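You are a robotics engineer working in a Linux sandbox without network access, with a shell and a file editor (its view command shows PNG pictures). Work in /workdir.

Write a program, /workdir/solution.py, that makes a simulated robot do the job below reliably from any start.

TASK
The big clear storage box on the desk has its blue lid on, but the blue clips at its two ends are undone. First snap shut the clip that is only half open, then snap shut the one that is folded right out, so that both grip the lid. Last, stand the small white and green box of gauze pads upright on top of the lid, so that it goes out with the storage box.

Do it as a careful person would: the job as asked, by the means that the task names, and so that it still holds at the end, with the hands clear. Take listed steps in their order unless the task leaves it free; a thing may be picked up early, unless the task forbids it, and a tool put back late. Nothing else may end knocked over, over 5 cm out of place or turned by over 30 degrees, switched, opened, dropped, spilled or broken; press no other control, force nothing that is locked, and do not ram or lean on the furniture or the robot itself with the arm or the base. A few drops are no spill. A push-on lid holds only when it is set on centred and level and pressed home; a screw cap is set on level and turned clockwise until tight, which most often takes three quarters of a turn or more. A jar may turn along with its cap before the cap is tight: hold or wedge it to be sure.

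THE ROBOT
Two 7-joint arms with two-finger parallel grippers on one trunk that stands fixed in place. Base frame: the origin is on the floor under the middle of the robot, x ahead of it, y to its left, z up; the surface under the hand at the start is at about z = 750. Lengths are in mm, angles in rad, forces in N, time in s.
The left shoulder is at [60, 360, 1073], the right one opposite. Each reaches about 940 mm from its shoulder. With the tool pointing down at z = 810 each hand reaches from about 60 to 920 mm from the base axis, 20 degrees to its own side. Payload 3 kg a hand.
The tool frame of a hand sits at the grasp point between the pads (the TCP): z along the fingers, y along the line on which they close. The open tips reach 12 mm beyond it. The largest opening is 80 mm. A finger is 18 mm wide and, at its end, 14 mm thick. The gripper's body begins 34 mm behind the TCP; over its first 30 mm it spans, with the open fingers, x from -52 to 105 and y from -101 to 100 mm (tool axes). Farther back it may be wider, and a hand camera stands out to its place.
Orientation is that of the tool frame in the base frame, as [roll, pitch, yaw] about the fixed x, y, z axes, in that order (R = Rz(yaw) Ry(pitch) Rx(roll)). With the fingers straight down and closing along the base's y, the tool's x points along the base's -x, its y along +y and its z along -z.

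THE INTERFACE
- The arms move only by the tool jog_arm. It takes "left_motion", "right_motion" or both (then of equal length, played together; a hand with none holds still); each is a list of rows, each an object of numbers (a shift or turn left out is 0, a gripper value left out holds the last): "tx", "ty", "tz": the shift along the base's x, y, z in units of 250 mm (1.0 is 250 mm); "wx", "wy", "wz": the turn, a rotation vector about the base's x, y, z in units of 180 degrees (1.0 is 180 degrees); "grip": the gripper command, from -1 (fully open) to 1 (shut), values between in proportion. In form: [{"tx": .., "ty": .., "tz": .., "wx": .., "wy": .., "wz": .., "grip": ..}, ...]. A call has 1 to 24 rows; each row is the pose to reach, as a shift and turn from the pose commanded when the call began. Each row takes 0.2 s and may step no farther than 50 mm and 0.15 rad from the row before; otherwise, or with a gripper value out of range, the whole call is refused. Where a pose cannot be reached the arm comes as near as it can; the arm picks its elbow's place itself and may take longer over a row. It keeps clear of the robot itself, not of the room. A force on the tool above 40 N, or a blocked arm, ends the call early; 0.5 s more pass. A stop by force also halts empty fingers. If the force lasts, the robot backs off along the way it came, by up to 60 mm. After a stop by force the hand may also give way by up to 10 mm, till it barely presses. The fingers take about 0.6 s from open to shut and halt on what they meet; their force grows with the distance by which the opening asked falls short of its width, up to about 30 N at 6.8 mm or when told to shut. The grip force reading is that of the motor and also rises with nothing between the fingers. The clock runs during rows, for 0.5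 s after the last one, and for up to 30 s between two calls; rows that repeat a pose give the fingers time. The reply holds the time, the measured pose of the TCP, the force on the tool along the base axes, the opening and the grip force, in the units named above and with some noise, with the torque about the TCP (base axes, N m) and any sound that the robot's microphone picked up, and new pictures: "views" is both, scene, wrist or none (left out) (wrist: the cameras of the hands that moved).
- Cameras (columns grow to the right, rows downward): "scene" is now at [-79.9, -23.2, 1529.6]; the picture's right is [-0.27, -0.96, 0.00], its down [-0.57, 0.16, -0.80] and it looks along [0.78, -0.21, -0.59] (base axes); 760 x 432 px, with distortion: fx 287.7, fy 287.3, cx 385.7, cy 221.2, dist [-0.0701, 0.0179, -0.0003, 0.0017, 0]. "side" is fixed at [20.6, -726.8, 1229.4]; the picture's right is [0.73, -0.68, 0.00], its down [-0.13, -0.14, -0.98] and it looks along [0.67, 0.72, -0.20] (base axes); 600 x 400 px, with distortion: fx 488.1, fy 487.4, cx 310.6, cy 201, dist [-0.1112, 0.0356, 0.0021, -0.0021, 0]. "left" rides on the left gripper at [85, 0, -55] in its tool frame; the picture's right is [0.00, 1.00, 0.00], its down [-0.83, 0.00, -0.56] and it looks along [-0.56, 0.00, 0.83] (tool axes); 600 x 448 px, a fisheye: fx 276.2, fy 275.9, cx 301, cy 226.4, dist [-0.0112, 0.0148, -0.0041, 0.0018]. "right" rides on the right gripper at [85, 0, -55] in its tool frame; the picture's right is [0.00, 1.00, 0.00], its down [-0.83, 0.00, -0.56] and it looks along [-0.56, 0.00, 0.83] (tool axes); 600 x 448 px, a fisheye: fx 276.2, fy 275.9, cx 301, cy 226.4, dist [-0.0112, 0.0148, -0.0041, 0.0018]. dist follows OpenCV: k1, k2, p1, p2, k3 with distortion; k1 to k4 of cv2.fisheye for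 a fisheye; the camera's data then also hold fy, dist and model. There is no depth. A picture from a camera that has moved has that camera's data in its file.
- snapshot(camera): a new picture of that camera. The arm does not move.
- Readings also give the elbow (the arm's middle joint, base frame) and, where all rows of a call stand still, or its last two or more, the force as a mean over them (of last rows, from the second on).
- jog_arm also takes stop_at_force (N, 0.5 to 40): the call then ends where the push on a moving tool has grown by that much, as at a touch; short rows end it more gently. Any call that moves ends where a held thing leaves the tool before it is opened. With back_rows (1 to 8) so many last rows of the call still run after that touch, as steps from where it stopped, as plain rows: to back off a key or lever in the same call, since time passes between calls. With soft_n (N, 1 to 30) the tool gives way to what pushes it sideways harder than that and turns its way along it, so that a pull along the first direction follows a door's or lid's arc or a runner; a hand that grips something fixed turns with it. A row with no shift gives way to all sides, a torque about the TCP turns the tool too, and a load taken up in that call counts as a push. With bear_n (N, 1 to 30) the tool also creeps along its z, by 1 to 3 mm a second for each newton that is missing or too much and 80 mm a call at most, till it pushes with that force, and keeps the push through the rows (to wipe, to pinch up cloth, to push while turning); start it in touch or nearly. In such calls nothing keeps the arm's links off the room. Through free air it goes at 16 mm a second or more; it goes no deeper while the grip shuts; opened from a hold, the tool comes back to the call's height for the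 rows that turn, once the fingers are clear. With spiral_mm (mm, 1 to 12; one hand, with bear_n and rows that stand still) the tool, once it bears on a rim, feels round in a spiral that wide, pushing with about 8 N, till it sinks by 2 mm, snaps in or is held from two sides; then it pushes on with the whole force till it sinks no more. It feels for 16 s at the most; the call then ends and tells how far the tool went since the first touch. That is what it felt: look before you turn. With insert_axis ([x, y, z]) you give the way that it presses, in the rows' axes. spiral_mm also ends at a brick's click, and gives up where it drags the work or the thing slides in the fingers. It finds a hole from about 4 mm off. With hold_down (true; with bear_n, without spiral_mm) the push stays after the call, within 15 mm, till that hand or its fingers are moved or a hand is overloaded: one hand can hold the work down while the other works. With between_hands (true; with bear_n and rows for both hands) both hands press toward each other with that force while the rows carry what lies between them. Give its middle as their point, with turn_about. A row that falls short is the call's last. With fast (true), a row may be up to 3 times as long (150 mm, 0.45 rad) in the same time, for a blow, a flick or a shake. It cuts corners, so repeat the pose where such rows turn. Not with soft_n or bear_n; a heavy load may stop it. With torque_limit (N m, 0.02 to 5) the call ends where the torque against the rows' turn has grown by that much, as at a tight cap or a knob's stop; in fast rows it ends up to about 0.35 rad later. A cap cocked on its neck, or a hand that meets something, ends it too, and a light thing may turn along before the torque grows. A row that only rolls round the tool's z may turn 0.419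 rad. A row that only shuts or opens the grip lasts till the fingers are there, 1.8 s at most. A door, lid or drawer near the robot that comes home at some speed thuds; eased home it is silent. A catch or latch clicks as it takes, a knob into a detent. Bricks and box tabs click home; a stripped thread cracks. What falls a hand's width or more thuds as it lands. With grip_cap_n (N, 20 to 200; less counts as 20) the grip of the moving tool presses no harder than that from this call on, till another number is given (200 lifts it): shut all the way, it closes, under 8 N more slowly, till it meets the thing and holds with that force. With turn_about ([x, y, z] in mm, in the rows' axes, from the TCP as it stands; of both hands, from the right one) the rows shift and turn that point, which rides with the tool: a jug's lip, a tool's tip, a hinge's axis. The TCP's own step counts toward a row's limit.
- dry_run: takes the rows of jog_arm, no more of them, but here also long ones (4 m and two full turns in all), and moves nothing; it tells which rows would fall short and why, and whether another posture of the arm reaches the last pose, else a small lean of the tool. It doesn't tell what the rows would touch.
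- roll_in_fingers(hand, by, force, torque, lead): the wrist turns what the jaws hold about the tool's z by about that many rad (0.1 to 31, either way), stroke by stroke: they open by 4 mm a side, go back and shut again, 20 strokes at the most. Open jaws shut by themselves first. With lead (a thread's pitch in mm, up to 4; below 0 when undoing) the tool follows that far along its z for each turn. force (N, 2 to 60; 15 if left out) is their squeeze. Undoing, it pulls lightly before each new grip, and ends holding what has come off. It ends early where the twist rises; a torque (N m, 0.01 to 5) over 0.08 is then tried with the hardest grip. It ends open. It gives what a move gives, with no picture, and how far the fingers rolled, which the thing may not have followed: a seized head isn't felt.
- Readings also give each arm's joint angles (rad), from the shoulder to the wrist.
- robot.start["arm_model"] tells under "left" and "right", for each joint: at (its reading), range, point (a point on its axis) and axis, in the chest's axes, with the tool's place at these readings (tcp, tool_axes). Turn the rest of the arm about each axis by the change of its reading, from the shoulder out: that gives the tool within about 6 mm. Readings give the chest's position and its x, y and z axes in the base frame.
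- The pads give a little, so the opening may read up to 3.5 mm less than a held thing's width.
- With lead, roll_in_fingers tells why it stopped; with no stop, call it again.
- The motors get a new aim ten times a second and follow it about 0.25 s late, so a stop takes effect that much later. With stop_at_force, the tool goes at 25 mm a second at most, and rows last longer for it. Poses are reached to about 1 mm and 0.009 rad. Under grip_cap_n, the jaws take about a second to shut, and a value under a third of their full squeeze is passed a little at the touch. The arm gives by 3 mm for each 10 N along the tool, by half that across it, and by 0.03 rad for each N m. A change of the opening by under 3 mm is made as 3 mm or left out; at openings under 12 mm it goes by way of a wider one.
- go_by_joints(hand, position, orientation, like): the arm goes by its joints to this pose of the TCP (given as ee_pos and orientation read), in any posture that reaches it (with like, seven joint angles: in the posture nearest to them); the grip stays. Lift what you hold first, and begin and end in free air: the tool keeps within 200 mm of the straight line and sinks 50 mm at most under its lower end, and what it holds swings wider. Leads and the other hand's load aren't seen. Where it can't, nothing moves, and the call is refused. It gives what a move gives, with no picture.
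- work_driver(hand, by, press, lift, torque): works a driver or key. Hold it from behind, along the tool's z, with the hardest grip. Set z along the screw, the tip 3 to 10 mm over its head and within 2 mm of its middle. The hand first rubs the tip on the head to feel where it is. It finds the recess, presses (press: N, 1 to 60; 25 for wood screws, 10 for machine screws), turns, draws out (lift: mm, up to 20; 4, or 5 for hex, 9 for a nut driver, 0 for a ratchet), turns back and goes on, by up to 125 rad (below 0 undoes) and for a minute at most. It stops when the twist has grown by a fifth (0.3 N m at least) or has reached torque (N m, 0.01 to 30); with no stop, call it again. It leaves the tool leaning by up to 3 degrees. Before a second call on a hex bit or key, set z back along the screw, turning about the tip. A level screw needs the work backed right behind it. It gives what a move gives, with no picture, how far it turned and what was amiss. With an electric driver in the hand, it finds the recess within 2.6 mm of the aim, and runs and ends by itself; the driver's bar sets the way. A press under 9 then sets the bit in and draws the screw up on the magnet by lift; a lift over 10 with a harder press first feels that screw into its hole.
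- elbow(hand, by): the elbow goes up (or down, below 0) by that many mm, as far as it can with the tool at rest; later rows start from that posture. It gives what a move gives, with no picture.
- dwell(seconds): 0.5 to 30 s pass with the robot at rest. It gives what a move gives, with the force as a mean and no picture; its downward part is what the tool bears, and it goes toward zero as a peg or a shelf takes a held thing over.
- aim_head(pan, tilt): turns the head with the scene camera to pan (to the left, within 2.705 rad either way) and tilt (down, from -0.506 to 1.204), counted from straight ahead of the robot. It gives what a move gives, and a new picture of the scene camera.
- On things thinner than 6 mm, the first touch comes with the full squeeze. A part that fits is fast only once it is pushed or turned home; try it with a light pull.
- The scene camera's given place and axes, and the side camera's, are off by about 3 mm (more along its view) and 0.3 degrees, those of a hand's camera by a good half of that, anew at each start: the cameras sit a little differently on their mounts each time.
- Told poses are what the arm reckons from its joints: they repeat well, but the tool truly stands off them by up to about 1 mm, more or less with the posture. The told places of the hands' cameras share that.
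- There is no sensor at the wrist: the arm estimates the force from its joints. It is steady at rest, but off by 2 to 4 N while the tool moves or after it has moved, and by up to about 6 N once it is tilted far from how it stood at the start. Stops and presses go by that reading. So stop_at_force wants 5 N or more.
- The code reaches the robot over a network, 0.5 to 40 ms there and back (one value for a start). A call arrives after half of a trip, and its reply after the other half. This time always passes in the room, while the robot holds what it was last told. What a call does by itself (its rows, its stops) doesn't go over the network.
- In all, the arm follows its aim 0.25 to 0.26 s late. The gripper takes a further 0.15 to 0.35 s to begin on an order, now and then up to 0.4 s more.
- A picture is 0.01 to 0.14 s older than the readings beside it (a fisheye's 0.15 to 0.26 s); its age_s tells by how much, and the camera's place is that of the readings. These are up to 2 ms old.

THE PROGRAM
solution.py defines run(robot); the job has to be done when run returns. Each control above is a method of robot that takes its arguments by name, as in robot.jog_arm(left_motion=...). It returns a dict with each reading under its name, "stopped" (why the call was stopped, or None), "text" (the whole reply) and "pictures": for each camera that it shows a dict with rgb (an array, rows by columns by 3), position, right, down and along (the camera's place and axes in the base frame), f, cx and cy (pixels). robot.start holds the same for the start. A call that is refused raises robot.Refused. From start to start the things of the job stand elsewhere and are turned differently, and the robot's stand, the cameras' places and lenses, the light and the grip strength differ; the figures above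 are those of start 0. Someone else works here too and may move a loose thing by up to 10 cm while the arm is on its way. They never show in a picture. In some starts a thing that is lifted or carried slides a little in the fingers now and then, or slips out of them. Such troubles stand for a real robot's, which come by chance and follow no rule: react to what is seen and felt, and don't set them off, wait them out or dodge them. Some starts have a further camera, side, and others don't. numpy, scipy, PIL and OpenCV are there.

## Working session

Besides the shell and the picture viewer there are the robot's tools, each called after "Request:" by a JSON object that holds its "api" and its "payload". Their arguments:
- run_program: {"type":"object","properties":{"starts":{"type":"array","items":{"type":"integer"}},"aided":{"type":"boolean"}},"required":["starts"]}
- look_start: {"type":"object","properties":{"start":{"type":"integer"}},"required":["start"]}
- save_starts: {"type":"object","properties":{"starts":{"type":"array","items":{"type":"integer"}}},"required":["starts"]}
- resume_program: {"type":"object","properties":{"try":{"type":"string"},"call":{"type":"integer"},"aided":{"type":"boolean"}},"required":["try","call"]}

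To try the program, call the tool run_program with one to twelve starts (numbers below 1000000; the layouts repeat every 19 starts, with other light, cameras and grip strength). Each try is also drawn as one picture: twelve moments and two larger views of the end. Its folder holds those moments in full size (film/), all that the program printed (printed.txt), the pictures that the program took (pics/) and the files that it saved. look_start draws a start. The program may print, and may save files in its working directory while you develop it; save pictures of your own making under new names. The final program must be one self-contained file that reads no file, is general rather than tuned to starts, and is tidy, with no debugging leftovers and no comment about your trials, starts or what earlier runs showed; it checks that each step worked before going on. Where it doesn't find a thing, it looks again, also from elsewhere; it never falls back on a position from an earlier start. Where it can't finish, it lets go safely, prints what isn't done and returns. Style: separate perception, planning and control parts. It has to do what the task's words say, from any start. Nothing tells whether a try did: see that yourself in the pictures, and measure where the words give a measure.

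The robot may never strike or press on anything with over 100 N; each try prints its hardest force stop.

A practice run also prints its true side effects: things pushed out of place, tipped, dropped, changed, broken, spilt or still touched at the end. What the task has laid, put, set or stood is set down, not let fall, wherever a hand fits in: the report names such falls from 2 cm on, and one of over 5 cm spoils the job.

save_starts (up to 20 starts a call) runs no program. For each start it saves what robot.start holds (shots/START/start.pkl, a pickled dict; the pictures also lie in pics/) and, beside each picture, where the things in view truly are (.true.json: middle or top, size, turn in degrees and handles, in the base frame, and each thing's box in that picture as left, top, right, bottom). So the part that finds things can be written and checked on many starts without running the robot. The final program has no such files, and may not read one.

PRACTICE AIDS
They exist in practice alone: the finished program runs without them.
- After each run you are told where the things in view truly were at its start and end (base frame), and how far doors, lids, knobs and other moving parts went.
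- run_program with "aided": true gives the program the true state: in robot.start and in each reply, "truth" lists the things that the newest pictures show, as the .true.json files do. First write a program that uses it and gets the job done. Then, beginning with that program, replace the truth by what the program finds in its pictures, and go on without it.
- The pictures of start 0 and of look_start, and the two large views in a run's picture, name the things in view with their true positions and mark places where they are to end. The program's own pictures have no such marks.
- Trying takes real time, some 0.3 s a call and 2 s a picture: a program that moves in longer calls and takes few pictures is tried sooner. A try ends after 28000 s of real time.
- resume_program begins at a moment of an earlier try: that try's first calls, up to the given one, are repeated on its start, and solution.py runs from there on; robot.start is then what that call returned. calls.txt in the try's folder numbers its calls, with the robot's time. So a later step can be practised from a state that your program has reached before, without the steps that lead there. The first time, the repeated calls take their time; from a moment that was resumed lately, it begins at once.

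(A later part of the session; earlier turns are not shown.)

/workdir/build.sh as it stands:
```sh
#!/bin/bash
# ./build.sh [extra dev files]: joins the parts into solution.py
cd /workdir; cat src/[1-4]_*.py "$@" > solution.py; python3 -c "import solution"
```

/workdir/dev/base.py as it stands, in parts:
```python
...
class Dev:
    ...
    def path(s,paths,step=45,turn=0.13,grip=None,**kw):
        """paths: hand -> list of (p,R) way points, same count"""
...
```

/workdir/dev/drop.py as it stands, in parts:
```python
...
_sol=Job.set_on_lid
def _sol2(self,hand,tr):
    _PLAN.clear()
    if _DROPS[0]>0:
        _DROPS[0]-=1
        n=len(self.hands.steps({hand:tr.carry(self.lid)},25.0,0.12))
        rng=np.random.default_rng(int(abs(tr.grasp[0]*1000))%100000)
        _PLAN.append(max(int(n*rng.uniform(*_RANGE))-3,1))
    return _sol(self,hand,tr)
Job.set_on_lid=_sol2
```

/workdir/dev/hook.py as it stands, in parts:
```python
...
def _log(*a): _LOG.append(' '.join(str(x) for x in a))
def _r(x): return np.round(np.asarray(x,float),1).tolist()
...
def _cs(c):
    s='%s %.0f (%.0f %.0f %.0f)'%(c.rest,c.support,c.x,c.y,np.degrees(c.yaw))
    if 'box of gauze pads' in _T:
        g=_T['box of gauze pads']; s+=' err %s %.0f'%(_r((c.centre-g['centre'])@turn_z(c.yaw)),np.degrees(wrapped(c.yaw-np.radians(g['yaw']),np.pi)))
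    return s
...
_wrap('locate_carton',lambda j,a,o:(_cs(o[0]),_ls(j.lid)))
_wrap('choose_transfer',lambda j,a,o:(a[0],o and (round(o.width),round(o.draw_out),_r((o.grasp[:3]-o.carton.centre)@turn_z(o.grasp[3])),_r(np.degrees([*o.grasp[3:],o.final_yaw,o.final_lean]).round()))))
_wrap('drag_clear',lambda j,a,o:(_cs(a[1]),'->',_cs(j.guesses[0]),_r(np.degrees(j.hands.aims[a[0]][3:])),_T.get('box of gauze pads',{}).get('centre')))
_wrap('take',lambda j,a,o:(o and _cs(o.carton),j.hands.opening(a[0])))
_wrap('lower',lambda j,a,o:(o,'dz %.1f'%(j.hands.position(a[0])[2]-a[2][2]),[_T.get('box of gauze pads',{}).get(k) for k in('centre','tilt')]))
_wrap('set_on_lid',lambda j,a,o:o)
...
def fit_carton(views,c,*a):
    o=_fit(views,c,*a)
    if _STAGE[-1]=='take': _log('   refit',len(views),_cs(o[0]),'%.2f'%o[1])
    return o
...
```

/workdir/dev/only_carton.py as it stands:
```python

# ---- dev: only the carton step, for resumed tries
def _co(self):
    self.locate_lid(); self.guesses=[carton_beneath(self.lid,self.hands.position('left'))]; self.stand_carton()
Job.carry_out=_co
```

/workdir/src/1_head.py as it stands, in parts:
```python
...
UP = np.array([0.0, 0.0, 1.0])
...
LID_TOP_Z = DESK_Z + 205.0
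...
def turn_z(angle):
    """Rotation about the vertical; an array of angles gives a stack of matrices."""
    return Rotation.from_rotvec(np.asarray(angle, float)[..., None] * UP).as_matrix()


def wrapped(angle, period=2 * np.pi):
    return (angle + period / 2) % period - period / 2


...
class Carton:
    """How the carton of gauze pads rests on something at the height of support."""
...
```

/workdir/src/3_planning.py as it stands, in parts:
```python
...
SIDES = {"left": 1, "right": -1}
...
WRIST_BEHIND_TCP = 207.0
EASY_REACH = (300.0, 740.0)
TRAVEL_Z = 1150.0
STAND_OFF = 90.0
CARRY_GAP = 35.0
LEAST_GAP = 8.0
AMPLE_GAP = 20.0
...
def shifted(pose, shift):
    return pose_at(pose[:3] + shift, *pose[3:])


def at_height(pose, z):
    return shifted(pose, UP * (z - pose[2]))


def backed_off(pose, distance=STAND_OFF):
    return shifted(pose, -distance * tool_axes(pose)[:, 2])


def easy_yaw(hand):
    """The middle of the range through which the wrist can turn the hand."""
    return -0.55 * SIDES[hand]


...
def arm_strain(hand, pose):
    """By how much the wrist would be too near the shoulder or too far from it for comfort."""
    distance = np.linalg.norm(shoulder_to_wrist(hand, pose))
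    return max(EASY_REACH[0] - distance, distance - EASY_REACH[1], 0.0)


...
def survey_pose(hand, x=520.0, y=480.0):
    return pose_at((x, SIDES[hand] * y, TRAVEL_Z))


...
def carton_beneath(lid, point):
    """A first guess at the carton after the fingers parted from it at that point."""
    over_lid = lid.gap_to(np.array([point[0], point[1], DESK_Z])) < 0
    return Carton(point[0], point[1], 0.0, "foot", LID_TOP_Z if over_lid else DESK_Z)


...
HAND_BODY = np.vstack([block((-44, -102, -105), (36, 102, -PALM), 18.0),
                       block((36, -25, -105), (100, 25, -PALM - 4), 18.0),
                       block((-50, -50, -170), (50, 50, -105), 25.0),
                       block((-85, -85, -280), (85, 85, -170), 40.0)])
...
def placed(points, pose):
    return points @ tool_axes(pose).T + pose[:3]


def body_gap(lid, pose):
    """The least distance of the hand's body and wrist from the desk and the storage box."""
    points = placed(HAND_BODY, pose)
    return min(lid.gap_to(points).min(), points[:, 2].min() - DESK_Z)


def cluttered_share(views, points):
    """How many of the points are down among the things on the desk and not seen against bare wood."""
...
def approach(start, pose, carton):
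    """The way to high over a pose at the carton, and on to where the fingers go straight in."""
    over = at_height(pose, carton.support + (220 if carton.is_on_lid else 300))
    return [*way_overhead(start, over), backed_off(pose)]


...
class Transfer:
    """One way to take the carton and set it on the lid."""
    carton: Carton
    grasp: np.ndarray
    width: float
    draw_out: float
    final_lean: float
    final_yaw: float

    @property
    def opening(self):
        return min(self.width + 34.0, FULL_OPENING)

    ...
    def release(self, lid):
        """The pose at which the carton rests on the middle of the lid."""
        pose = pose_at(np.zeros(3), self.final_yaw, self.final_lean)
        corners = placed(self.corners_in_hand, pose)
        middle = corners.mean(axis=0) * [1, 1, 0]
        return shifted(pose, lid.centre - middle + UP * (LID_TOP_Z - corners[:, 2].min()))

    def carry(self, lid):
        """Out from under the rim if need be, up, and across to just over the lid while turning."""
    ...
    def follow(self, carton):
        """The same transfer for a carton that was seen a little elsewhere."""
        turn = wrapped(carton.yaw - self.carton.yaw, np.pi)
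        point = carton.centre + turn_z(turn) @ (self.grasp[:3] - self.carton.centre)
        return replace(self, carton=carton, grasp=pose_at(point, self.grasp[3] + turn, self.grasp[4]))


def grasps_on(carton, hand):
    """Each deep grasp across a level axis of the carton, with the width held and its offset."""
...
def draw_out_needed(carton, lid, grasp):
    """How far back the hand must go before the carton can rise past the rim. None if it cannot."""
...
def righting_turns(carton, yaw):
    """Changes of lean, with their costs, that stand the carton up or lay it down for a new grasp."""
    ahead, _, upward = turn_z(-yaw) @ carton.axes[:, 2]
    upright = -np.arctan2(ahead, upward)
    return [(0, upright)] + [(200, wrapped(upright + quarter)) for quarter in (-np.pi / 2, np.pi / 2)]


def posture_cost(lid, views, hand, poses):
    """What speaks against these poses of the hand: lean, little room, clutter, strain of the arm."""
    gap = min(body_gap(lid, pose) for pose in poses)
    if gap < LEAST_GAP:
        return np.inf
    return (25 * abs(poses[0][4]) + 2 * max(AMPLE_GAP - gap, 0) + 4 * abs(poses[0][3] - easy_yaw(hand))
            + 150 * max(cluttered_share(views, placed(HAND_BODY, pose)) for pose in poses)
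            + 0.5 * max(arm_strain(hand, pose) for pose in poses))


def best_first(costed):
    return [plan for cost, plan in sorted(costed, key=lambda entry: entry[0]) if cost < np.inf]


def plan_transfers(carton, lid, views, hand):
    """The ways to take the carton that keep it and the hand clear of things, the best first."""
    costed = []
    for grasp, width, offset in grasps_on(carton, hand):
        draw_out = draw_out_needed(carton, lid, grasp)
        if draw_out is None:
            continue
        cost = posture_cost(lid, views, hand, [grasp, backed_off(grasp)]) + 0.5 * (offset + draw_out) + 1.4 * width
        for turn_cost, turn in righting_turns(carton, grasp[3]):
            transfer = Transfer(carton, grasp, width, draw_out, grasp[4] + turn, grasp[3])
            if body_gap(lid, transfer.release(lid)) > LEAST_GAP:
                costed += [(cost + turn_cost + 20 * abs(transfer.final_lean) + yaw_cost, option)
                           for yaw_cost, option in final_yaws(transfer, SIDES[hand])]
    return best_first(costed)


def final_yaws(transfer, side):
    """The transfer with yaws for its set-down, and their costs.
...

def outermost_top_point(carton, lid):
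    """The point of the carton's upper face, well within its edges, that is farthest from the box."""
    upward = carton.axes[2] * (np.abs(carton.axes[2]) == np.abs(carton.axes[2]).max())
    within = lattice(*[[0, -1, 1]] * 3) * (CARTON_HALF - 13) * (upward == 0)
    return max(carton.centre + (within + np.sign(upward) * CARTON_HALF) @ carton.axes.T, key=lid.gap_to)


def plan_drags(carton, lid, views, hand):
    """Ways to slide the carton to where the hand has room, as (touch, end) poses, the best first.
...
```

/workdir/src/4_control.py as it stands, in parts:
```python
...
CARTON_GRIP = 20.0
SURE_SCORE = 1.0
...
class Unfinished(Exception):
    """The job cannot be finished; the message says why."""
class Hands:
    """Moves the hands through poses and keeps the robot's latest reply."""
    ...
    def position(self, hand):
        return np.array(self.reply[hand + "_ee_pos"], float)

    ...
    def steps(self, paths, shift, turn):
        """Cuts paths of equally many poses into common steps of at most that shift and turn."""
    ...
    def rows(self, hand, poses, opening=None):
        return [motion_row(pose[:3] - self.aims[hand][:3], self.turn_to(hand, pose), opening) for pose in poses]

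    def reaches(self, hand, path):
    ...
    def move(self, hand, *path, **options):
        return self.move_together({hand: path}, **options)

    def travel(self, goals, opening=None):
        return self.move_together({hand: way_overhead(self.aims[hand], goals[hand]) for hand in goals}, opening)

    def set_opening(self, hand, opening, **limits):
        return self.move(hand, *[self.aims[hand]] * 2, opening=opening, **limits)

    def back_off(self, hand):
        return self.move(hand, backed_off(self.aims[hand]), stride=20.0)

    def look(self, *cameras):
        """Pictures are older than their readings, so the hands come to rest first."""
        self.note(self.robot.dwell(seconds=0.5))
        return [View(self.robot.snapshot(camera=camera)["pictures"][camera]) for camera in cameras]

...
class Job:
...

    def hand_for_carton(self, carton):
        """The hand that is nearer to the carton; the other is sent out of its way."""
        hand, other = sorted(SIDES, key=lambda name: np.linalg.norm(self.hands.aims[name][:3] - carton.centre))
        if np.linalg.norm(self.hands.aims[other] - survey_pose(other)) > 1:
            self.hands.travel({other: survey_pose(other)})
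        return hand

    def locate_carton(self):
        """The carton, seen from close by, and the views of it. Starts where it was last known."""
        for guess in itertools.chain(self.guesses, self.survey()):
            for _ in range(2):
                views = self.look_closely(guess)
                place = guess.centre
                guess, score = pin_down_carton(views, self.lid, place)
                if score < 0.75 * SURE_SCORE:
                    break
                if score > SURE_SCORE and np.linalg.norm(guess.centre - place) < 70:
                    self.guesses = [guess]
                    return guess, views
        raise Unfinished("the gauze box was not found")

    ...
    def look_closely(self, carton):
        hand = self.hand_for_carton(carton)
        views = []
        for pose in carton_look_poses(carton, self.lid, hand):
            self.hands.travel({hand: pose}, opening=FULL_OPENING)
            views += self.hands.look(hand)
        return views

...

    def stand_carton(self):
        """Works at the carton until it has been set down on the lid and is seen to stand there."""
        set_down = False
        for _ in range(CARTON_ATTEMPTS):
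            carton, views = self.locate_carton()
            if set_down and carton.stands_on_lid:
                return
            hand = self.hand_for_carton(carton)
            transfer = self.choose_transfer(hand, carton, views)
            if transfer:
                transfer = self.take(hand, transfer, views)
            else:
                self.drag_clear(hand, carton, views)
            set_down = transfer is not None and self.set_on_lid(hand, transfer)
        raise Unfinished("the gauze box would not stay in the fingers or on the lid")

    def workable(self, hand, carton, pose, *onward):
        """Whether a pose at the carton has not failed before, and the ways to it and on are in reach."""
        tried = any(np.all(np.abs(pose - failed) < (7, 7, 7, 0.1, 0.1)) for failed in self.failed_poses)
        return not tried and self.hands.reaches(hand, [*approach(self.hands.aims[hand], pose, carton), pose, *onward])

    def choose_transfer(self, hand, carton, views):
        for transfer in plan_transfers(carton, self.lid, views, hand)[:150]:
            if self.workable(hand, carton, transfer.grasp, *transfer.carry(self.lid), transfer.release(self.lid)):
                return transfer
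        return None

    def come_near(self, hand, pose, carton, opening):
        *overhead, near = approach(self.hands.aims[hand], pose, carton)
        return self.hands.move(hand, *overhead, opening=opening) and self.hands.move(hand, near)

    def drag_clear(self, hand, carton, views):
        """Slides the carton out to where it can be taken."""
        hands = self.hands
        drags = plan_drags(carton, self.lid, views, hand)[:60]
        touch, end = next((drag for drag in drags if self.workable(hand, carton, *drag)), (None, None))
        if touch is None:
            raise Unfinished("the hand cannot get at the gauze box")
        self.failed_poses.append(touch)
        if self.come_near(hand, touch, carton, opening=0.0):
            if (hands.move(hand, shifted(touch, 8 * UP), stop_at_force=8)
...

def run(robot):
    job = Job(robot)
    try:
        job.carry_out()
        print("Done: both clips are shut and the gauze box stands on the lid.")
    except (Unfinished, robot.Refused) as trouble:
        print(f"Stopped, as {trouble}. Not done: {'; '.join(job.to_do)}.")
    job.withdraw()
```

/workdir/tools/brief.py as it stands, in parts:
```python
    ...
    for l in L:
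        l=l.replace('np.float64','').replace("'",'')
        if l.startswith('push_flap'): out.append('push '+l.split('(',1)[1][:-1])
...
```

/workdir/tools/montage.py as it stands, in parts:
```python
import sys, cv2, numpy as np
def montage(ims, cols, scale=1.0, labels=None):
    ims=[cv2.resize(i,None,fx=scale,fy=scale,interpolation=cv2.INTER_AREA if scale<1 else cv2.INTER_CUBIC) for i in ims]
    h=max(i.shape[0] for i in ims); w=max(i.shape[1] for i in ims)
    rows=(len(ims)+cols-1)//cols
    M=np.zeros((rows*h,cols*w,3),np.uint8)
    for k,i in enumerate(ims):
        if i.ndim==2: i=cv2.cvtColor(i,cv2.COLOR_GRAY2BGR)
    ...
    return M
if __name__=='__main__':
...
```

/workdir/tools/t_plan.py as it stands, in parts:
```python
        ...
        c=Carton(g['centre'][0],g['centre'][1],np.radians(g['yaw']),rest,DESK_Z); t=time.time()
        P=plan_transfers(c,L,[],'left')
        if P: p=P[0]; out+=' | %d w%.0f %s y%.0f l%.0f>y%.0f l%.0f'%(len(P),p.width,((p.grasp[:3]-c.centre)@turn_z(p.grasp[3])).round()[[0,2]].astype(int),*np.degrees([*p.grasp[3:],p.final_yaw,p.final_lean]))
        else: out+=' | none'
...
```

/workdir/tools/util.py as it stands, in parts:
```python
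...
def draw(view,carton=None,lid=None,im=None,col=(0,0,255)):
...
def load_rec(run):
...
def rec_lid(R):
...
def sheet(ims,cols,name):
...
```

```bash
cd /workdir && grep -v "cartons\|look_closely" runs/018_start32/log.txt | sed 's/np.float64//g' | cut -c1-200 | head -60
```

```text
locate_lid call 3 ('lid err', [-6.7, 6.7, -0.0], 'clips', -0.0, -0.0)
   truth free fit foot 760 (486 193 124) err [-0.6, 3.2, -1.0] 1 [32.5, 22.3] 1.23
locate_carton call 9 ('foot 760 (486 193 124) err [-0.6, 3.2, -1.0] 1', ('lid err', [-6.7, 6.7, -0.0], 'clips', -0.0, -0.0))
choose_transfer call 10 ('left', (26, 90, [-20.0, -0.0, 4.0], [-56.0, -45.0, -56.0, 6.0]))
   refit 1 foot 760 (486 196 121) err [2.2, 1.4, -1.0] -2 0.08
take call 14 (None, 61.5)
   truth free fit foot 760 (485 193 124) err [0.1, 3.3, -1.0] 1 [32.5, 22.3] 1.27
locate_carton call 20 ('foot 760 (485 193 124) err [0.1, 3.3, -1.0] 1', ('lid err', [-6.7, 6.7, -0.0], 'clips', -0.0, -0.0))
choose_transfer call 21 ('left', (26, 75, [0.0, 0.0, 40.2], [-56.0, -60.0, -56.0, -9.0]))
   refit 1 foot 760 (485 200 118) err [5.9, -0.0, -1.0] -5 0.13
take call 25 (None, 61.5)
   truth free fit foot 760 (485 193 124) err [0.1, 3.2, -1.0] 1 [32.5, 22.3] 1.26
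locate_carton call 31 ('foot 760 (485 193 124) err [0.1, 3.2, -1.0] 1', ('lid err', [-6.7, 6.7, -0.0], 'clips', -0.0, -0.0))
choose_transfer call 32 ('left', (26, 75, [-10.0, 0.0, 9.5], [-56.0, -53.0, -56.0, -2.0]))
   refit 1 foot 760 (486 195 120) err [1.1, 1.3, -1.0] -3 -0.07
take call 36 (None, 61.5)
   truth free fit foot 760 (485 193 124) err [0.4, 3.5, -0.5] 1 [32.5, 22.9] 1.26
locate_carton call 42 ('foot 760 (485 193 124) err [0.4, 3.5, -0.5] 1', ('lid err', [-6.7, 6.7, -0.0], 'clips', -0.0, -0.0))
choose_transfer call 43 ('left', (26, 75, [-10.0, 0.0, 23.6], [-56.0, -60.0, -56.0, -10.0]))
   refit 1 foot 760 (480 206 121) err [13.7, 0.7, -0.5] -2 -0.07
take call 47 (None, 61.5)
   truth free fit foot 764 (484 193 124) err [0.9, 4.2, 3.5] 1 [30.6, 19.1] 1.26
locate_carton call 53 ('foot 764 (484 193 124) err [0.9, 4.2, 3.5] 1', ('lid err', [-6.7, 6.7, -0.0], 'clips', -0.0, -0.0))
choose_transfer call 56 ('left', (26, 75, [30.0, 0.0, -17.1], [123.0, 60.0, 94.0, 6.0]))
   refit 1 foot 764 (485 193 120) err [0.1, 3.4, 3.5] -3 0.62
   refit 3 foot 764 (485 193 120) err [0.1, 3.4, 3.5] -3 1.10
take call 63 ('foot 764 (485 193 120) err [0.9, 0.7, 3.5] 0', 25.5)
   truth change 64 set_on_lid box of gauze pads [476.0, 204.0, 1055.0] -63.0 47
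   truth change 65 set_on_lid box of gauze pads [624.0, -92.0, 1027.0] 92.0 95
   truth change 66 lower box of gauze pads [624.0, -93.0, 991.0] -2.0 90
   call 66 t 214.2 left [621.1, -61.3, 1005.1] [1.2, 0.9, -0.4] 25.5 stopped in row 2 (left hand): the force on the tool changed by []
lower call 66 (True, 'dz -0.1', [[624.0, -93.0, 991.0], 90])
set_on_lid call 68 True
locate_carton call 74 ('side 955 (621 -96 273) err [3.0, -3.4, 0.0] 31', ('lid err', [-6.7, 6.7, -0.0], 'clips', -0.0, -0.0))
choose_transfer call 191 ('left', (26, 0, [0.0, 0.0, 18.7], [-87.0, -7.0, -87.0, -7.0]))
   refit 1 side 955 (622 -92 274) err [-1.0, -2.2, 0.0] 32 1.02
   refit 3 side 955 (621 -96 273) err [2.5, -3.4, 0.0] 31 1.04
take call 197 ('side 955 (621 -96 273) err [0.6, -0.3, 0.0] 90', 25.5)
   truth change 198 set_on_lid box of gauze pads [623.0, -93.0, 1026.0] -3.0 90
   truth change 199 lower box of gauze pads [624.0, -93.0, 991.0] 13.0 90
   call 199 t 251.2 left [623.6, -93.7, 1009.9] [1.3, 2.6, 1.0] 25.5 stopped in row 2 (left hand): the force on the tool changed by []
lower call 199 (True, 'dz 0.2', [[624.0, -93.0, 991.0], 90])
set_on_lid call 201 True
locate_carton call 207 ('side 955 (621 -95 272) err [2.2, -3.2, 0.0] 30', ('lid err', [-6.7, 6.7, -0.0], 'clips', -0.0, -0.0))
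choose_transfer call 324 ('left', (26, 0, [0.0, 0.0, 18.7], [-88.0, -7.0, -88.0, -7.0]))
   refit 1 side 955 (621 -92 273) err [-1.3, -2.5, 0.0] 31 1.04
   refit 3 side 955 (621 -95 272) err [1.7, -3.2, 0.0] 30 1.07
take call 330 ('side 955 (621 -95 272) err [1.9, 0.8, 0.0] -87', 25.2)
   truth change 331 set_on_lid box of gauze pads [623.0, -91.0, 1026.0] -170.0 90
   truth change 332 lower box of gauze pads [623.0, -91.0, 991.0] 31.0 90
   call 332 t 286.1 left [622.4, -93.1, 1009.9] [1.9, 0.6, 1.1] 25.2 stopped in row 2 (left hand): the force on the tool changed by []
lower call 332 (True, 'dz 0.2', [[623.0, -91.0, 991.0], 90])
set_on_lid call 334 True
locate_carton call 340 ('side 955 (620 -94 271) err [3.1, -3.4, 0.0] 29', ('lid err', [-6.7, 6.7, -0.0], 'clips', -0.0, -0.0))
choose_transfer call 457 ('left', (26, 0, [0.0, 0.0, 18.7], [-89.0, -7.0, -89.0, -7.0]))
   refit 1 side 955 (621 -91 272) err [-0.4, -2.3, 0.0] 30 1.02
   refit 3 side 955 (620 -92 271) err [1.1, -3.4, 0.0] 29 1.07
take call 463 ('side 955 (620 -92 271) err [0.2, -0.3, 0.0] 88', 25.5)
   truth change 464 set_on_lid box of gauze pads [624.0, -93.0, 1026.0] -17.0 90
   truth change 465 lower box of gauze pads [624.0, -93.0, 991.0] 4.0 90
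```

```bash
cd /workdir && python3 - <<'E'
import sys; sys.path.insert(0,'/workdir/tools')
from util import *
R=load_rec('018_start32'); L=rec_lid(R)
c=Carton(621,-96,np.radians(273),'side',LID_TOP_Z)
for h in SIDES:
  P=plan_transfers(c,L,[],h); print(h,len(P))
  for p in P[:130:9]: print('  w%.0f d%.0f %s y%.0f l%.0f>y%.0f l%.0f'%(p.width,p.draw_out,((p.grasp[:3]-c.centre)@turn_z(p.grasp[3])).round()[[0,2]].astype(int),*np.degrees([*p.grasp[3:],p.final_yaw,p.final_lean])), round(arm_strain(h,p.release(L))), round(arm_strain(h,p.grasp)))
c=Carton(486,193,np.radians(124),'foot',760,np.radians(32.5),np.radians(22.3))
sheet([draw(r['view'],c) for r in R if r['stage']=='take'][:5:4],2,'a.png')
E
cat >> dev/only_carton.py <<'E'
_re=Hands.reaches; _N=[0]
def _re2(self,hand,path):
    o=_re(self,hand,path)
    if not o:
        for shift, turn in ((150, 0.5), (300, 0.9), (600, 1.5)):
            poses = self.steps({hand: path}, shift, turn)[:, 0]
            if len(poses) <= 24: break
        _N[0]+=1
        if _N[0]%8==1:
            t=self.robot._r.dry_run(**{hand + "_motion": self.rows(hand, poses)})["text"]
            m=__import__('re').search(r'row (\d+)',t); k=int(m.group(1))-1 if m else 0
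            _log('   dry',len(poses),_r(np.degrees([*path[4][3:],*path[-1][3:]]).round()),k,_r(poses[k][:3].round()),_r(np.degrees(poses[k][3:]).round()),t[:260].replace('\n',' '))
    return o
Hands.reaches=_re2
CARTON_ATTEMPTS=1
E
./build.sh dev/hook.py dev/only_carton.py; grep -n "" runs/018_start32/calls.txt | sed -n '136,140p'
```

```text
left 628
  w26 d0 [ 0 25] y93 l-15>y128 l75 0 33
  w26 d0 [-20  20] y93 l-15>y128 l75 0 46
  w26 d0 [-30  17] y93 l-15>y128 l75 0 53
  w26 d0 [-40  13] y93 l-7>y93 l82 0 42
  w26 d0 [-30  19] y93 l-22>y128 l67 0 71
  w26 d0 [-40  15] y93 l-15>y163 l75 0 60
  w26 d0 [30 21] y-87 l30>y-87 l-60 0 87
  w26 d0 [30 23] y-87 l38>y-52 l-52 0 102
  w26 d0 [40 16] y-87 l30>y-17 l-60 0 94
  w26 d0 [40 15] y-87 l38>y-86 l-52 0 109
  w26 d0 [-40  15] y93 l-38>y93 l52 0 109
  w26 d0 [30 26] y-87 l53>y-17 l-37 0 128
  w26 d0 [40 13] y-87 l53>y-86 l-37 0 135
  w26 d0 [ 0 19] y-87 l-7>y-86 l-7 0 0
  w26 d0 [ 0 19] y93 l7>y94 l7 0 0
right 628
  w26 d0 [ 0 25] y93 l-15>y-128 l75 0 0
  w26 d0 [-10  28] y93 l-22>y-94 l67 0 0
  w26 d0 [30 23] y-87 l38>y52 l-52 0 0
  w26 d0 [30 27] y-87 l60>y52 l-30 0 0
  w26 d0 [40 15] y-87 l22>y52 l-67 0 0
  w26 d0 [-40  15] y93 l-38>y-128 l52 0 0
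  w26 d0 [40 10] y-87 l60>y17 l-30 0 0
  w26 d0 [30 21] y-87 l30>y86 l-60 0 0
  w26 d0 [40 13] y-87 l53>y-87 l-37 0 0
  w26 d0 [-30  25] y93 l-45>y93 l45 0 0
  w26 d0 [-30  25] y93 l-45>y-163 l45 0 0
  w26 d0 [-40  15] y93 l-15>y-163 l75 0 0
  w26 d0 [40 16] y-87 l30>y-87 l-60 0 0
  w26 d0 [ 0 12] y93 l0>y86 l0 0 0
  w26 d0 [ 0 19] y93 l7>y93 l7 0 0
136:136 214.2 s jog_arm
137:137 215.6 s jog_arm
138:138 217.1 s jog_arm
139:139 220.8 s jog_arm
140:140 221.9 s dwell
```

View /workdir/view/a.png

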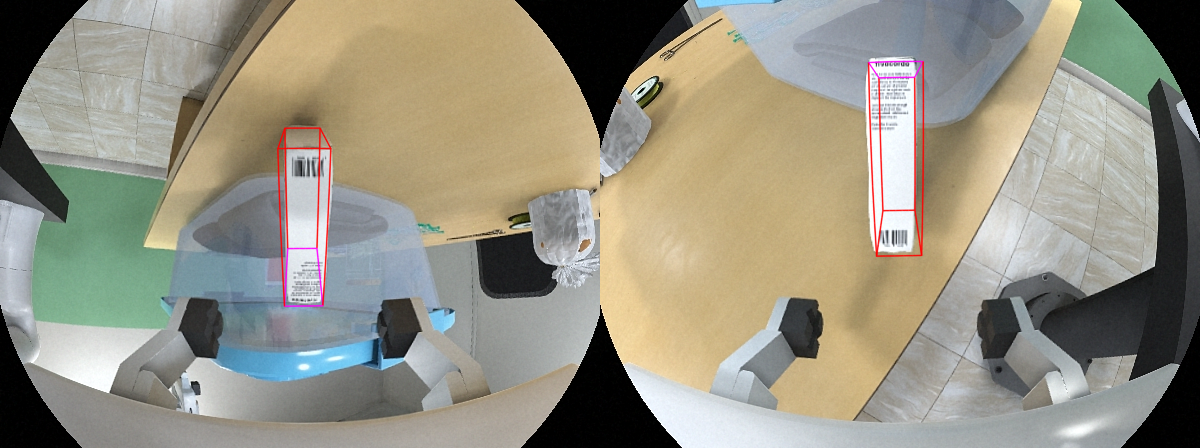

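Request:
{"api": "resume_program", "payload": {"try": "018_start32", "call": 138, "aided": true}}

```text
start 32: the program ran to its end; ended at 261 s after 153 calls; force stops 0; side effects: gauze box tipped; picture: runs/019_start32/film.png
truly, at the start (base frame, mm): rear box clip middle [630.0, 197.0, 927.0], turned to 42.0 degrees (shut 0.0, open 80.0); front box clip middle [630.0, -408.0, 913.0], turned to 80.0 degrees (shut 0.0, open 80.0); box of gauze pads middle [460.0, 228.0, 802.0], turned -50.0 degrees; storage box lid middle [630.0, -100.0, 940.0], turned -180.0 degrees; folded hand towel middle [630.0, -200.0, 782.0], turned -180.0 degrees; storage box middle [630.0, -100.0, 837.0], turned -180.0 degrees; folded hand towel middle [630.0, 0.0, 782.0], turned -180.0 degrees
truly, at the end (base frame, mm): rear box clip middle [630.0, 177.0, 930.0], turned to -0.0 degrees (shut 0.0, open 80.0); front box clip middle [630.0, -377.0, 930.0], turned to -0.0 degrees (shut 0.0, open 80.0); box of gauze pads middle [623.0, -91.0, 991.0], turned 62.0 degrees; storage box lid middle [630.0, -100.0, 940.0], turned -180.0 degrees; sharps bin flap middle [872.0, -564.0, 898.0], turned to 150.0 degrees (shut 0.0, open 150.0)
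truly, parts that move: rear box clip turns from 0 (shut) to 80 (open) degrees: 42 at the start, -0 to 42 on the way, -0 at the end; front box clip turns from 0 (shut) to 80 (open) degrees: 80 at the start, -0 to 80 on the way, -0 at the end; sharps bin flap turns from 0 (shut) to 150 (open) degrees: 150 at the start, 150 to 150 on the way, 150 at the end
Stopped, as the gauze box would not stay in the fingers or on the lid. Not done: shut the half-open clip; shut the fully open clip; stand the gauze box on the lid.
```

```bash
cd /workdir && grep "dry" runs/019_start32/log.txt | sed 's/np.float64//g; s/\.0\b//g' | cut -c1-330 | head -20
```

```text
   dry 15 [94, -15, 128, 75] 4 [621, -96, 1175] [94, -15] left hand would fall short: row 5, 6, 7 (row 5: the arm is stretched; short by 15 mm and 0.279 rad; another posture of the arm reaches the last pose)
   dry 15 [94, -7, 94, 82] 4 [622, -116, 1175] [94, -7] left hand would fall short: row 5, 6, 7 (row 5: joint 7 at its end (1 is at the shoulder); short by 17 mm and 0.262 rad; another posture of the arm reaches the last pose)
   dry 15 [94, -7, 94, 82] 4 [623, -126, 1175] [94, -7] left hand would fall short: row 5, 6, 7 (row 5: the arm is stretched; short by 23 mm and 0.349 rad; another posture of the arm reaches the last pose)
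   dry 15 [94, -15, 163, 75] 4 [622, -116, 1175] [94, -15] left hand would fall short: row 5, 6, 7, 8, 10, 11, 12, 13, 14, 15 (row 5: the arm is stretched; short by 24 mm and 0.401 rad; another posture of the arm reaches the last pose)
   dry 15 [94, -7, 163, 82] 4 [624, -136, 1175] [94, -7] left hand would fall short: row 5, 6, 7, 10, 11, 12, 13, 14 (row 5: the arm is stretched; short by 30 mm and 0.419 rad; another posture of the arm reaches the last pose)
   dry 15 [94, -15, 94, 75] 3 [609, -114, 1186] [70, -11] left hand would fall short: row 4, 5, 6, 7, 8, 9, 10, 11 (row 4: the arm is stretched; short by 6 mm and 0.07 rad; another posture of the arm reaches the last pose)
   dry 15 [94, -30, 94, 60] 3 [608, -99, 1186] [70, -22] left hand would fall short: row 4, 5, 6, 7, 8, 9, 10, 11 (row 4: the arm is stretched; short by 6 mm and 0.087 rad; another posture of the arm reaches the last pose)
   dry 15 [-86, 22, -17, -67] 2 [594, -91, 1198] [-43, 11] left hand would fall short: row 3, 4, 5, 6, 7, 8, 9, 10, 11 (row 3: the arm is stretched; short by 14 mm and 0.175 rad; another posture of the arm reaches the last pose)
   dry 15 [94, -22, 163, 67] 3 [609, -114, 1186] [70, -17] left hand would fall short: row 4, 5, 6, 7, 8, 9, 10, 11, 12, 13, 14, 15 (row 4: the arm is stretched; short by 10 mm and 0.14 rad; another posture of the arm reaches the last pose)
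   dry 15 [-86, 30, -17, -60] 2 [594, -91, 1198] [-43, 15] left hand would fall short: row 3, 4, 5, 6, 7, 8, 9, 10, 11 (row 3: the arm is stretched; short by 21 mm and 0.279 rad; another posture of the arm reaches the last pose)
   dry 15 [94, -30, 163, 60] 3 [609, -114, 1186] [70, -22] left hand would fall short: row 4, 5, 6, 7, 8, 9, 10, 11, 12, 13, 14, 15 (row 4: the arm is stretched; short by 12 mm and 0.157 rad; another posture of the arm reaches the last pose)
   dry 15 [-86, 45, -17, -45] 2 [594, -86, 1198] [-43, 22] left hand would fall short: row 3, 4, 5, 6, 7, 8, 9, 10, 11, 12 (row 3: the arm is stretched; short by 27 mm and 0.401 rad; another posture of the arm reaches the last pose)
   dry 15 [-86, 45, -86, -45] 2 [594, -91, 1198] [-43, 22] left hand would fall short: row 3, 4, 5, 6, 7, 8, 9, 10, 11, 12 (row 3: the arm is stretched; short by 29 mm and 0.419 rad; another posture of the arm reaches the last pose)
   dry 15 [-86, 60, -86, -30] 1 [579, -66, 1209] [-22, 15] left hand would fall short: row 2, 3, 4, 5, 6, 7, 8, 9, 10, 11, 12 (row 2: the arm is stretched; short by 5 mm and 0.07 rad; another posture of the arm reaches the last pose)
   dry 16 [-86, 60, -86, -30] 1 [580, -69, 1209] [-22, 15] left hand would fall short: row 2, 3, 4, 5, 6, 7, 8, 9, 10, 11, 12, 13 (row 2: the arm is stretched; short by 6 mm and 0.087 rad; another posture of the arm reaches the last pose)
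```

```bash
cd /workdir && python3 - <<'E'
def sub(path,pairs):
    s=open(path).read()
    for a,b in pairs:
        assert s.count(a)==1,(path,a,s.count(a))
        s=s.replace(a,b)
    open(path,'w').write(s)
s=open('src/3_planning.py').read()
def between(s,a,b,new):
    i=s.index(a); j=s.index(b,i); return s[:i]+new+s[j:]
s=s.replace("EASY_REACH = (300.0, 740.0)\n","EASY_REACH = (300.0, 740.0)\nUTMOST_STRAIN = 65.0\n")
s=s.replace('''    """One way to take the carton and set it on the lid."""
''','''    """One way to take the carton and set it on the lid."""
    hand: str
''')
s=between(s,'def posture_cost(','def best_first(','''def posture_cost(lid, views, hand, poses):
    """What speaks against these poses of a hand: lean, little room, clutter, strain, reaching across."""
    gap = min(body_gap(lid, pose) for pose in poses)
    strain = max(arm_strain(hand, pose) for pose in poses)
    if gap < LEAST_GAP or strain > UTMOST_STRAIN:
        return np.inf
    _, y, _, yaw, lean = poses[0]
    clutter = max(cluttered_share(views, placed(HAND_BODY, pose)) for pose in poses)
    return (25 * abs(lean) + 2 * max(AMPLE_GAP - gap, 0) + 150 * clutter + 0.5 * strain
            + 4 * abs(yaw - easy_yaw(hand)) + 0.3 * max(-SIDES[hand] * y, 0))


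''')
s=between(s,'def plan_transfers(','def outermost_top_point(','''def transfers_by(hand, carton, lid, views):
    """Each way for a hand to move the carton that keeps both clear of things, with its cost."""
    for grasp, width, offset in grasps_on(carton, hand):
        cost = posture_cost(lid, views, hand, [grasp, backed_off(grasp)])
        draw_out = draw_out_needed(carton, lid, grasp)
        if cost == np.inf or draw_out is None:
            continue
        cost += 0.5 * (offset + draw_out) + 1.4 * width
        for turn_cost, turn in righting_turns(carton, grasp[3]):
            for yaw_cost, final_yaw in final_yaws(hand, grasp[3], grasp[4] + turn):
                transfer = Transfer(hand, carton, grasp, width, draw_out, grasp[4] + turn, final_yaw)
                release = transfer.release(lid)
                if body_gap(lid, release) > LEAST_GAP and arm_strain(hand, release) < UTMOST_STRAIN:
                    yield cost + turn_cost + yaw_cost + 20 * abs(transfer.final_lean), transfer


def plan_transfers(carton, lid, views):
    return best_first(costed for hand in SIDES for costed in transfers_by(hand, carton, lid, views))


''')
s=s.replace('''def posture_cost(''','''def final_yaws(hand, yaw, lean):
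    """Yaws for the set-down, with their costs: a leaning hand had better point away from its shoulder."""
    away = SIDES[hand] * (np.pi - 0.9 if lean > 0.1 else -0.9)
    return [(3 * abs(final - yaw) + 10 * lean ** 2 * abs(wrapped(final - away)), final)
            for final in (yaw, away, away - 0.6, away + 0.6)]


def posture_cost(''',1)
open('src/3_planning.py','w').write(s)

s=open('src/4_control.py').read()
s=between(s,'    def hand_for_carton(','    def locate_carton(','''    def nearer_hand(self, carton):
        return min(SIDES, key=lambda hand: np.linalg.norm(self.hands.aims[hand][:3] - carton.centre))

    def make_way_for(self, hand):
        other, = SIDES.keys() - {hand}
        if np.linalg.norm(self.hands.aims[other] - survey_pose(other)) > 1:
            self.hands.travel({other: survey_pose(other)})

''')
s=s.replace('''        hand = self.hand_for_carton(carton)
        views = []
''','''        hand = self.nearer_hand(carton)
        self.make_way_for(hand)
        views = []
''')
i=s.index('    def stand_carton(')
s=s[:i]+'''    def stand_carton(self):
        """Works at the carton until it has been set down on the lid and is seen to stand there."""
        set_down = False
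        for _ in range(CARTON_ATTEMPTS):
            carton, views = self.locate_carton()
            if set_down and carton.stands_on_lid:
                return
            transfer = self.choose_transfer(carton, views)
            if transfer:
                transfer = self.take(transfer, views)
            else:
                self.drag_clear(carton, views)
            set_down = transfer is not None and self.set_on_lid(transfer)
        raise Unfinished("the gauze box would not stay in the fingers or on the lid")

    def workable(self, hand, carton, pose, *onward):
        """Whether a pose at the carton has not failed before, and the ways to it and on are in reach."""
        if any(np.all(np.abs(pose - failed) < (7, 7, 7, 0.1, 0.1)) for failed in self.failed_poses):
            return False
        self.make_way_for(hand)
        return self.hands.reaches(hand, [*approach(self.hands.aims[hand], pose, carton), pose, *onward])

    def choose_transfer(self, carton, views):
        for plan in plan_transfers(carton, self.lid, views)[:200]:
            if self.workable(plan.hand, carton, plan.grasp, *plan.carry(self.lid), plan.release(self.lid)):
                return plan
        return None

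    def come_near(self, hand, pose, carton, opening):
        *overhead, near = approach(self.hands.aims[hand], pose, carton)
        return self.hands.move(hand, *overhead, opening=opening) and self.hands.move(hand, near)

    def drag_clear(self, carton, views):
        """Slides the carton out to where it can be taken."""
        hands, hand = self.hands, self.nearer_hand(carton)
        drags = plan_drags(carton, self.lid, views, hand)[:60]
        touch, end = next((drag for drag in drags if self.workable(hand, carton, *drag)), (None, None))
        if touch is None:
            raise Unfinished("the hand cannot get at the gauze box")
        self.failed_poses.append(touch)
        if self.come_near(hand, touch, carton, opening=0.0):
            if (hands.move(hand, shifted(touch, 8 * UP), stop_at_force=8)
                    and hands.move(hand, touch, stride=1.0, stop_at_force=14)):
                hands.move(hand, end, stop_at_force=14)
                self.guesses.insert(0, carton_beneath(self.lid, hands.position(hand)))
            hands.back_off(hand)

    def take(self, transfer, views):
        """Grips the carton. Gives the transfer as it was gripped, or None with the fingers clear."""
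        hands, hand = self.hands, transfer.hand
        if self.come_near(hand, transfer.grasp, transfer.carton, transfer.opening):
            last_look = hands.look(hand)
            carton, score = fit_carton(last_look, transfer.carton)
            if score > 0.6 * SURE_SCORE and np.linalg.norm(carton.centre - transfer.carton.centre) < 8:
                transfer = transfer.follow(fit_carton(views + last_look, transfer.carton)[0])
                if hands.move(hand, backed_off(transfer.grasp), transfer.grasp, stop_at_force=7):
                    hands.set_opening(hand, 0.0, grip_cap_n=CARTON_GRIP)
                    if self.holds(transfer):
                        return transfer
                self.let_go(transfer)
        self.failed_poses.append(transfer.grasp)
        return None

    def holds(self, transfer):
        lost = "left the tool" in (self.hands.reply["stopped"] or "")
        return not lost and abs(self.hands.opening(transfer.hand) - transfer.width) < 4.5

    def set_on_lid(self, transfer):
        """Carries the carton over and sets it down, or else puts it back. The hand ends up empty."""
        hands, hand = self.hands, transfer.hand
        drawn_out, lifted, over_lid = transfer.carry(self.lid)
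        set_down = (hands.move(hand, drawn_out, lifted, over_lid, stride=25.0) and self.holds(transfer)
                    and self.lower(transfer, transfer.release(self.lid)))
        if not set_down and self.holds(transfer):
            self.failed_poses.append(transfer.grasp)
            hands.move(hand, at_height(hands.aims[hand], lifted[2]), lifted, stride=25.0)
            self.lower(transfer, at_height(drawn_out, transfer.grasp[2]))
        self.guesses.insert(0, carton_beneath(self.lid, hands.position(hand)))
        self.let_go(transfer)
        return set_down

    def lower(self, transfer, resting):
        """Goes down toward the pose at which the carton should rest. True once the touch is felt.

        A stop higher up counts only if it recurs: the carton may have slid down in the fingers.
        """
        hands, hand = self.hands, transfer.hand
        for _ in range(6):
            before = hands.position(hand)[2]
            if hands.move(hand, shifted(resting, -12 * UP), stop_at_force=5) or not self.holds(transfer):
                return False
            height = hands.position(hand)[2]
            if height < resting[2] + 2 or before - height < 2.5:
                return True
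        return False

    def let_go(self, transfer):
        self.hands.set_opening(transfer.hand, transfer.opening)
        self.hands.back_off(transfer.hand)


'''+s[s.index('def run(robot)'):]
open('src/4_control.py','w').write(s)

sub('dev/hook.py',[
("(a[0],o and (round(o.width)","(o and o.hand,o and (round(o.width)"),
("(_cs(a[1]),'->',_cs(j.guesses[0]),_r(np.degrees(j.hands.aims[a[0]][3:]))","(_cs(a[0]),'->',_cs(j.guesses[0]),_r(np.degrees(j.failed_poses[-1][3:]))"),
("j.hands.opening(a[0]))","j.hands.opening(a[0].hand))"),
("j.hands.position(a[0])[2]-a[2][2]","j.hands.position(a[0].hand)[2]-a[1][2]"),
])
sub('dev/drop.py',[("def _sol2(self,hand,tr):\n","def _sol2(self,tr):\n    hand=tr.hand\n"),("_sol(self,hand,tr)","_sol(self,tr)")])
sub('tools/t_plan.py',[("plan_transfers(c,L,[],'left')","plan_transfers(c,L,[])"),("' | %d w%.0f","' | %s %d w%.0f"),("%(len(P),p.width","%(p.hand[0],len(P),p.width")])
s=open('dev/only_carton.py').read(); open('dev/only_carton.py','w').write(s[:s.index('_re=Hands')])
E
./build.sh dev/hook.py dev/only_carton.py; cd tools; python3 t_plan.py
```

```text
0  | l 777 w26 [ 0 28] y-40 l0>y-40 l0 | l 783 w72 [0 5] y50 l-15>y128 l75 | l 556 w26 [ 0 25] y140 l-15>y128 l75 0.6s
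1  | l 604 w26 [ 0 28] y6 l0>y6 l0 | l 465 w72 [0 5] y96 l-15>y128 l75 | l 573 w26 [30 21] y6 l30>y-52 l-60 0.6s
2  | l 622 w26 [ 0 28] y-20 l0>y-20 l0 | l 492 w72 [0 5] y-110 l-15>y128 l75 | l 576 w26 [ 0 25] y-20 l-15>y128 l75 0.6s
3  | l 547 w26 [ 0 28] y-64 l0>y-64 l0 | l 508 w72 [0 5] y26 l-15>y128 l75 | l 396 w26 [ 0 25] y116 l-15>y128 l75 0.5s
4  | l 624 w26 [ 0 28] y19 l0>y19 l0 | l 445 w72 [0 5] y-71 l-15>y128 l75 | l 588 w26 [ 0 25] y19 l-15>y128 l75 0.6s
5  | l 582 w26 [ 0 28] y3 l0>y3 l0 | l 465 w72 [0 5] y93 l-15>y128 l75 | l 561 w26 [30 21] y3 l30>y-52 l-60 0.6s
6  | l 355 w26 [-20  28] y-20 l0>y-20 l0 | l 228 w72 [-10   3] y-110 l0>y-110 l0 | l 264 w26 [-20  12] y-20 l0>y-20 l0 0.4s
7  | l 644 w26 [ 0 28] y21 l0>y21 l0 | l 460 w72 [0 5] y111 l-15>y128 l75 | l 607 w26 [ 0 25] y-159 l-15>y128 l75 0.6s
8  | l 640 w26 [ 0 28] y44 l0>y44 l0 | l 457 w72 [0 5] y134 l-15>y128 l75 | l 584 w26 [ 0 25] y-136 l-15>y128 l75 0.6s
9  | l 608 w26 [ 0 28] y-30 l0>y-30 l0 | l 472 w72 [0 5] y60 l-15>y128 l75 | l 600 w26 [ 0 25] y-210 l-15>y-210 l75 0.6s
10  | l 731 w26 [ 0 28] y-117 l0>y-117 l0 | l 504 w72 [0 5] y-207 l-15>y-207 l75 | l 656 w26 [ 0 25] y-117 l-15>y128 l75 0.6s
11  | l 212 w26 [ 0 28] y-95 l0>y-95 l0 | none | l 310 w26 [ 0 25] y-95 l-15>y128 l75 0.4s
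12  | l 624 w26 [ 0 28] y-109 l0>y-109 l0 | l 487 w72 [0 5] y-199 l-15>y-199 l75 | l 570 w26 [ 0 25] y-109 l-15>y128 l75 0.6s
13  | l 306 w26 [-20  28] y-50 l0>y-50 l0 | none | l 300 w26 [ 0 25] y-50 l-15>y-50 l-15 0.4s
14  | l 532 w26 [ 0 28] y-95 l0>y-95 l0 | l 508 w72 [0 5] y-5 l-15>y128 l75 | l 380 w26 [ 0 25] y85 l-15>y128 l75 0.5s
15  | l 84 w26 [20 35] y-195 l38>y-195 l38 | l 64 w72 [40  6] y75 l38>y-52 l-52 | l 192 w26 [-40  15] y-15 l-22>y128 l67 0.3s
16  | l 522 w26 [ 0 28] y14 l0>y14 l0 | l 469 w72 [0 5] y-76 l-15>y128 l75 | l 526 w26 [ 0 25] y14 l-15>y128 l75 0.5s
17  | l 664 w26 [ 0 28] y-36 l0>y-36 l0 | l 508 w72 [0 5] y-126 l-15>y128 l75 | l 580 w26 [ 0 25] y-36 l-15>y128 l75 0.6s
18  | l 574 w26 [ 0 28] y-96 l0>y-96 l0 | l 483 w72 [30  6] y-6 l30>y-52 l-60 | l 533 w26 [ 0 25] y-96 l-15>y128 l75 0.5s
```

Request:
{"api": "resume_program", "payload": {"try": "018_start32", "call": 138, "aided": true}}

```text
start 32: the program ran to its end; ended at 285 s after 32 calls; force stops 0; side effects: none; picture: runs/020_start32/film.png
truly, at the start (base frame, mm): rear box clip middle [630.0, 197.0, 927.0], turned to 42.0 degrees (shut 0.0, open 80.0); front box clip middle [630.0, -408.0, 913.0], turned to 80.0 degrees (shut 0.0, open 80.0); box of gauze pads middle [460.0, 228.0, 802.0], turned -50.0 degrees; storage box lid middle [630.0, -100.0, 940.0], turned -180.0 degrees; folded hand towel middle [630.0, -200.0, 782.0], turned -180.0 degrees; storage box middle [630.0, -100.0, 837.0], turned -180.0 degrees; folded hand towel middle [630.0, 0.0, 782.0], turned -180.0 degrees
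truly, at the end (base frame, mm): rear box clip middle [630.0, 177.0, 930.0], turned to -0.0 degrees (shut 0.0, open 80.0); front box clip middle [630.0, -377.0, 930.0], turned to -0.0 degrees (shut 0.0, open 80.0); box of gauze pads middle [624.0, -94.0, 1008.0], turned 52.0 degrees; storage box lid middle [630.0, -100.0, 940.0], turned -180.0 degrees; sharps bin flap middle [872.0, -564.0, 898.0], turned to 150.0 degrees (shut 0.0, open 150.0)
truly, parts that move: rear box clip turns from 0 (shut) to 80 (open) degrees: 42 at the start, -0 to 42 on the way, -0 at the end; front box clip turns from 0 (shut) to 80 (open) degrees: 80 at the start, -0 to 80 on the way, -0 at the end; sharps bin flap turns from 0 (shut) to 150 (open) degrees: 150 at the start, 150 to 150 on the way, 150 at the end
Done: both clips are shut and the gauze box stands on the lid.
```

Request:
{"api": "resume_program", "payload": {"try": "016_start35", "call": 70, "aided": true}}

```text
start 35: the program ran to its end; ended at 228 s after 69 calls; force stops 1, the hardest at 40 N; side effects: none; picture: runs/021_start35/film.png
truly, at the start (base frame, mm): rear box clip middle [621.0, 267.0, 927.0], turned to 42.0 degrees (shut 0.0, open 80.0); front box clip middle [643.0, -337.0, 913.0], turned to 80.0 degrees (shut 0.0, open 80.0); box of gauze pads middle [699.0, 527.0, 802.0], turned -166.0 degrees; storage box lid middle [632.0, -29.0, 940.0], turned -178.0 degrees; storage box middle [632.0, -29.0, 837.0], turned -178.0 degrees; folded hand towel middle [636.0, -129.0, 782.0], turned -178.0 degrees
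truly, at the end (base frame, mm): rear box clip middle [622.0, 248.0, 930.0], turned to -0.0 degrees (shut 0.0, open 80.0); front box clip middle [642.0, -307.0, 930.0], turned to -0.0 degrees (shut 0.0, open 80.0); box of gauze pads middle [635.0, -27.0, 1008.0], turned -38.0 degrees; storage box lid middle [632.0, -29.0, 940.0], turned -178.0 degrees
truly, parts that move: rear box clip turns from 0 (shut) to 80 (open) degrees: 42 at the start, -0 to 42 on the way, -0 at the end; front box clip turns from 0 (shut) to 80 (open) degrees: 80 at the start, -0 to 80 on the way, -0 at the end; sharps bin flap turns from 0 (shut) to 150 (open) degrees: 150 at the start, 150 to 150 on the way, 150 at the end; sticky roll turns from 0 (shut) to 360 (open) degrees: -0 at the start, -0 to -0 on the way, -0 at the end
Done: both clips are shut and the gauze box stands on the lid.
```

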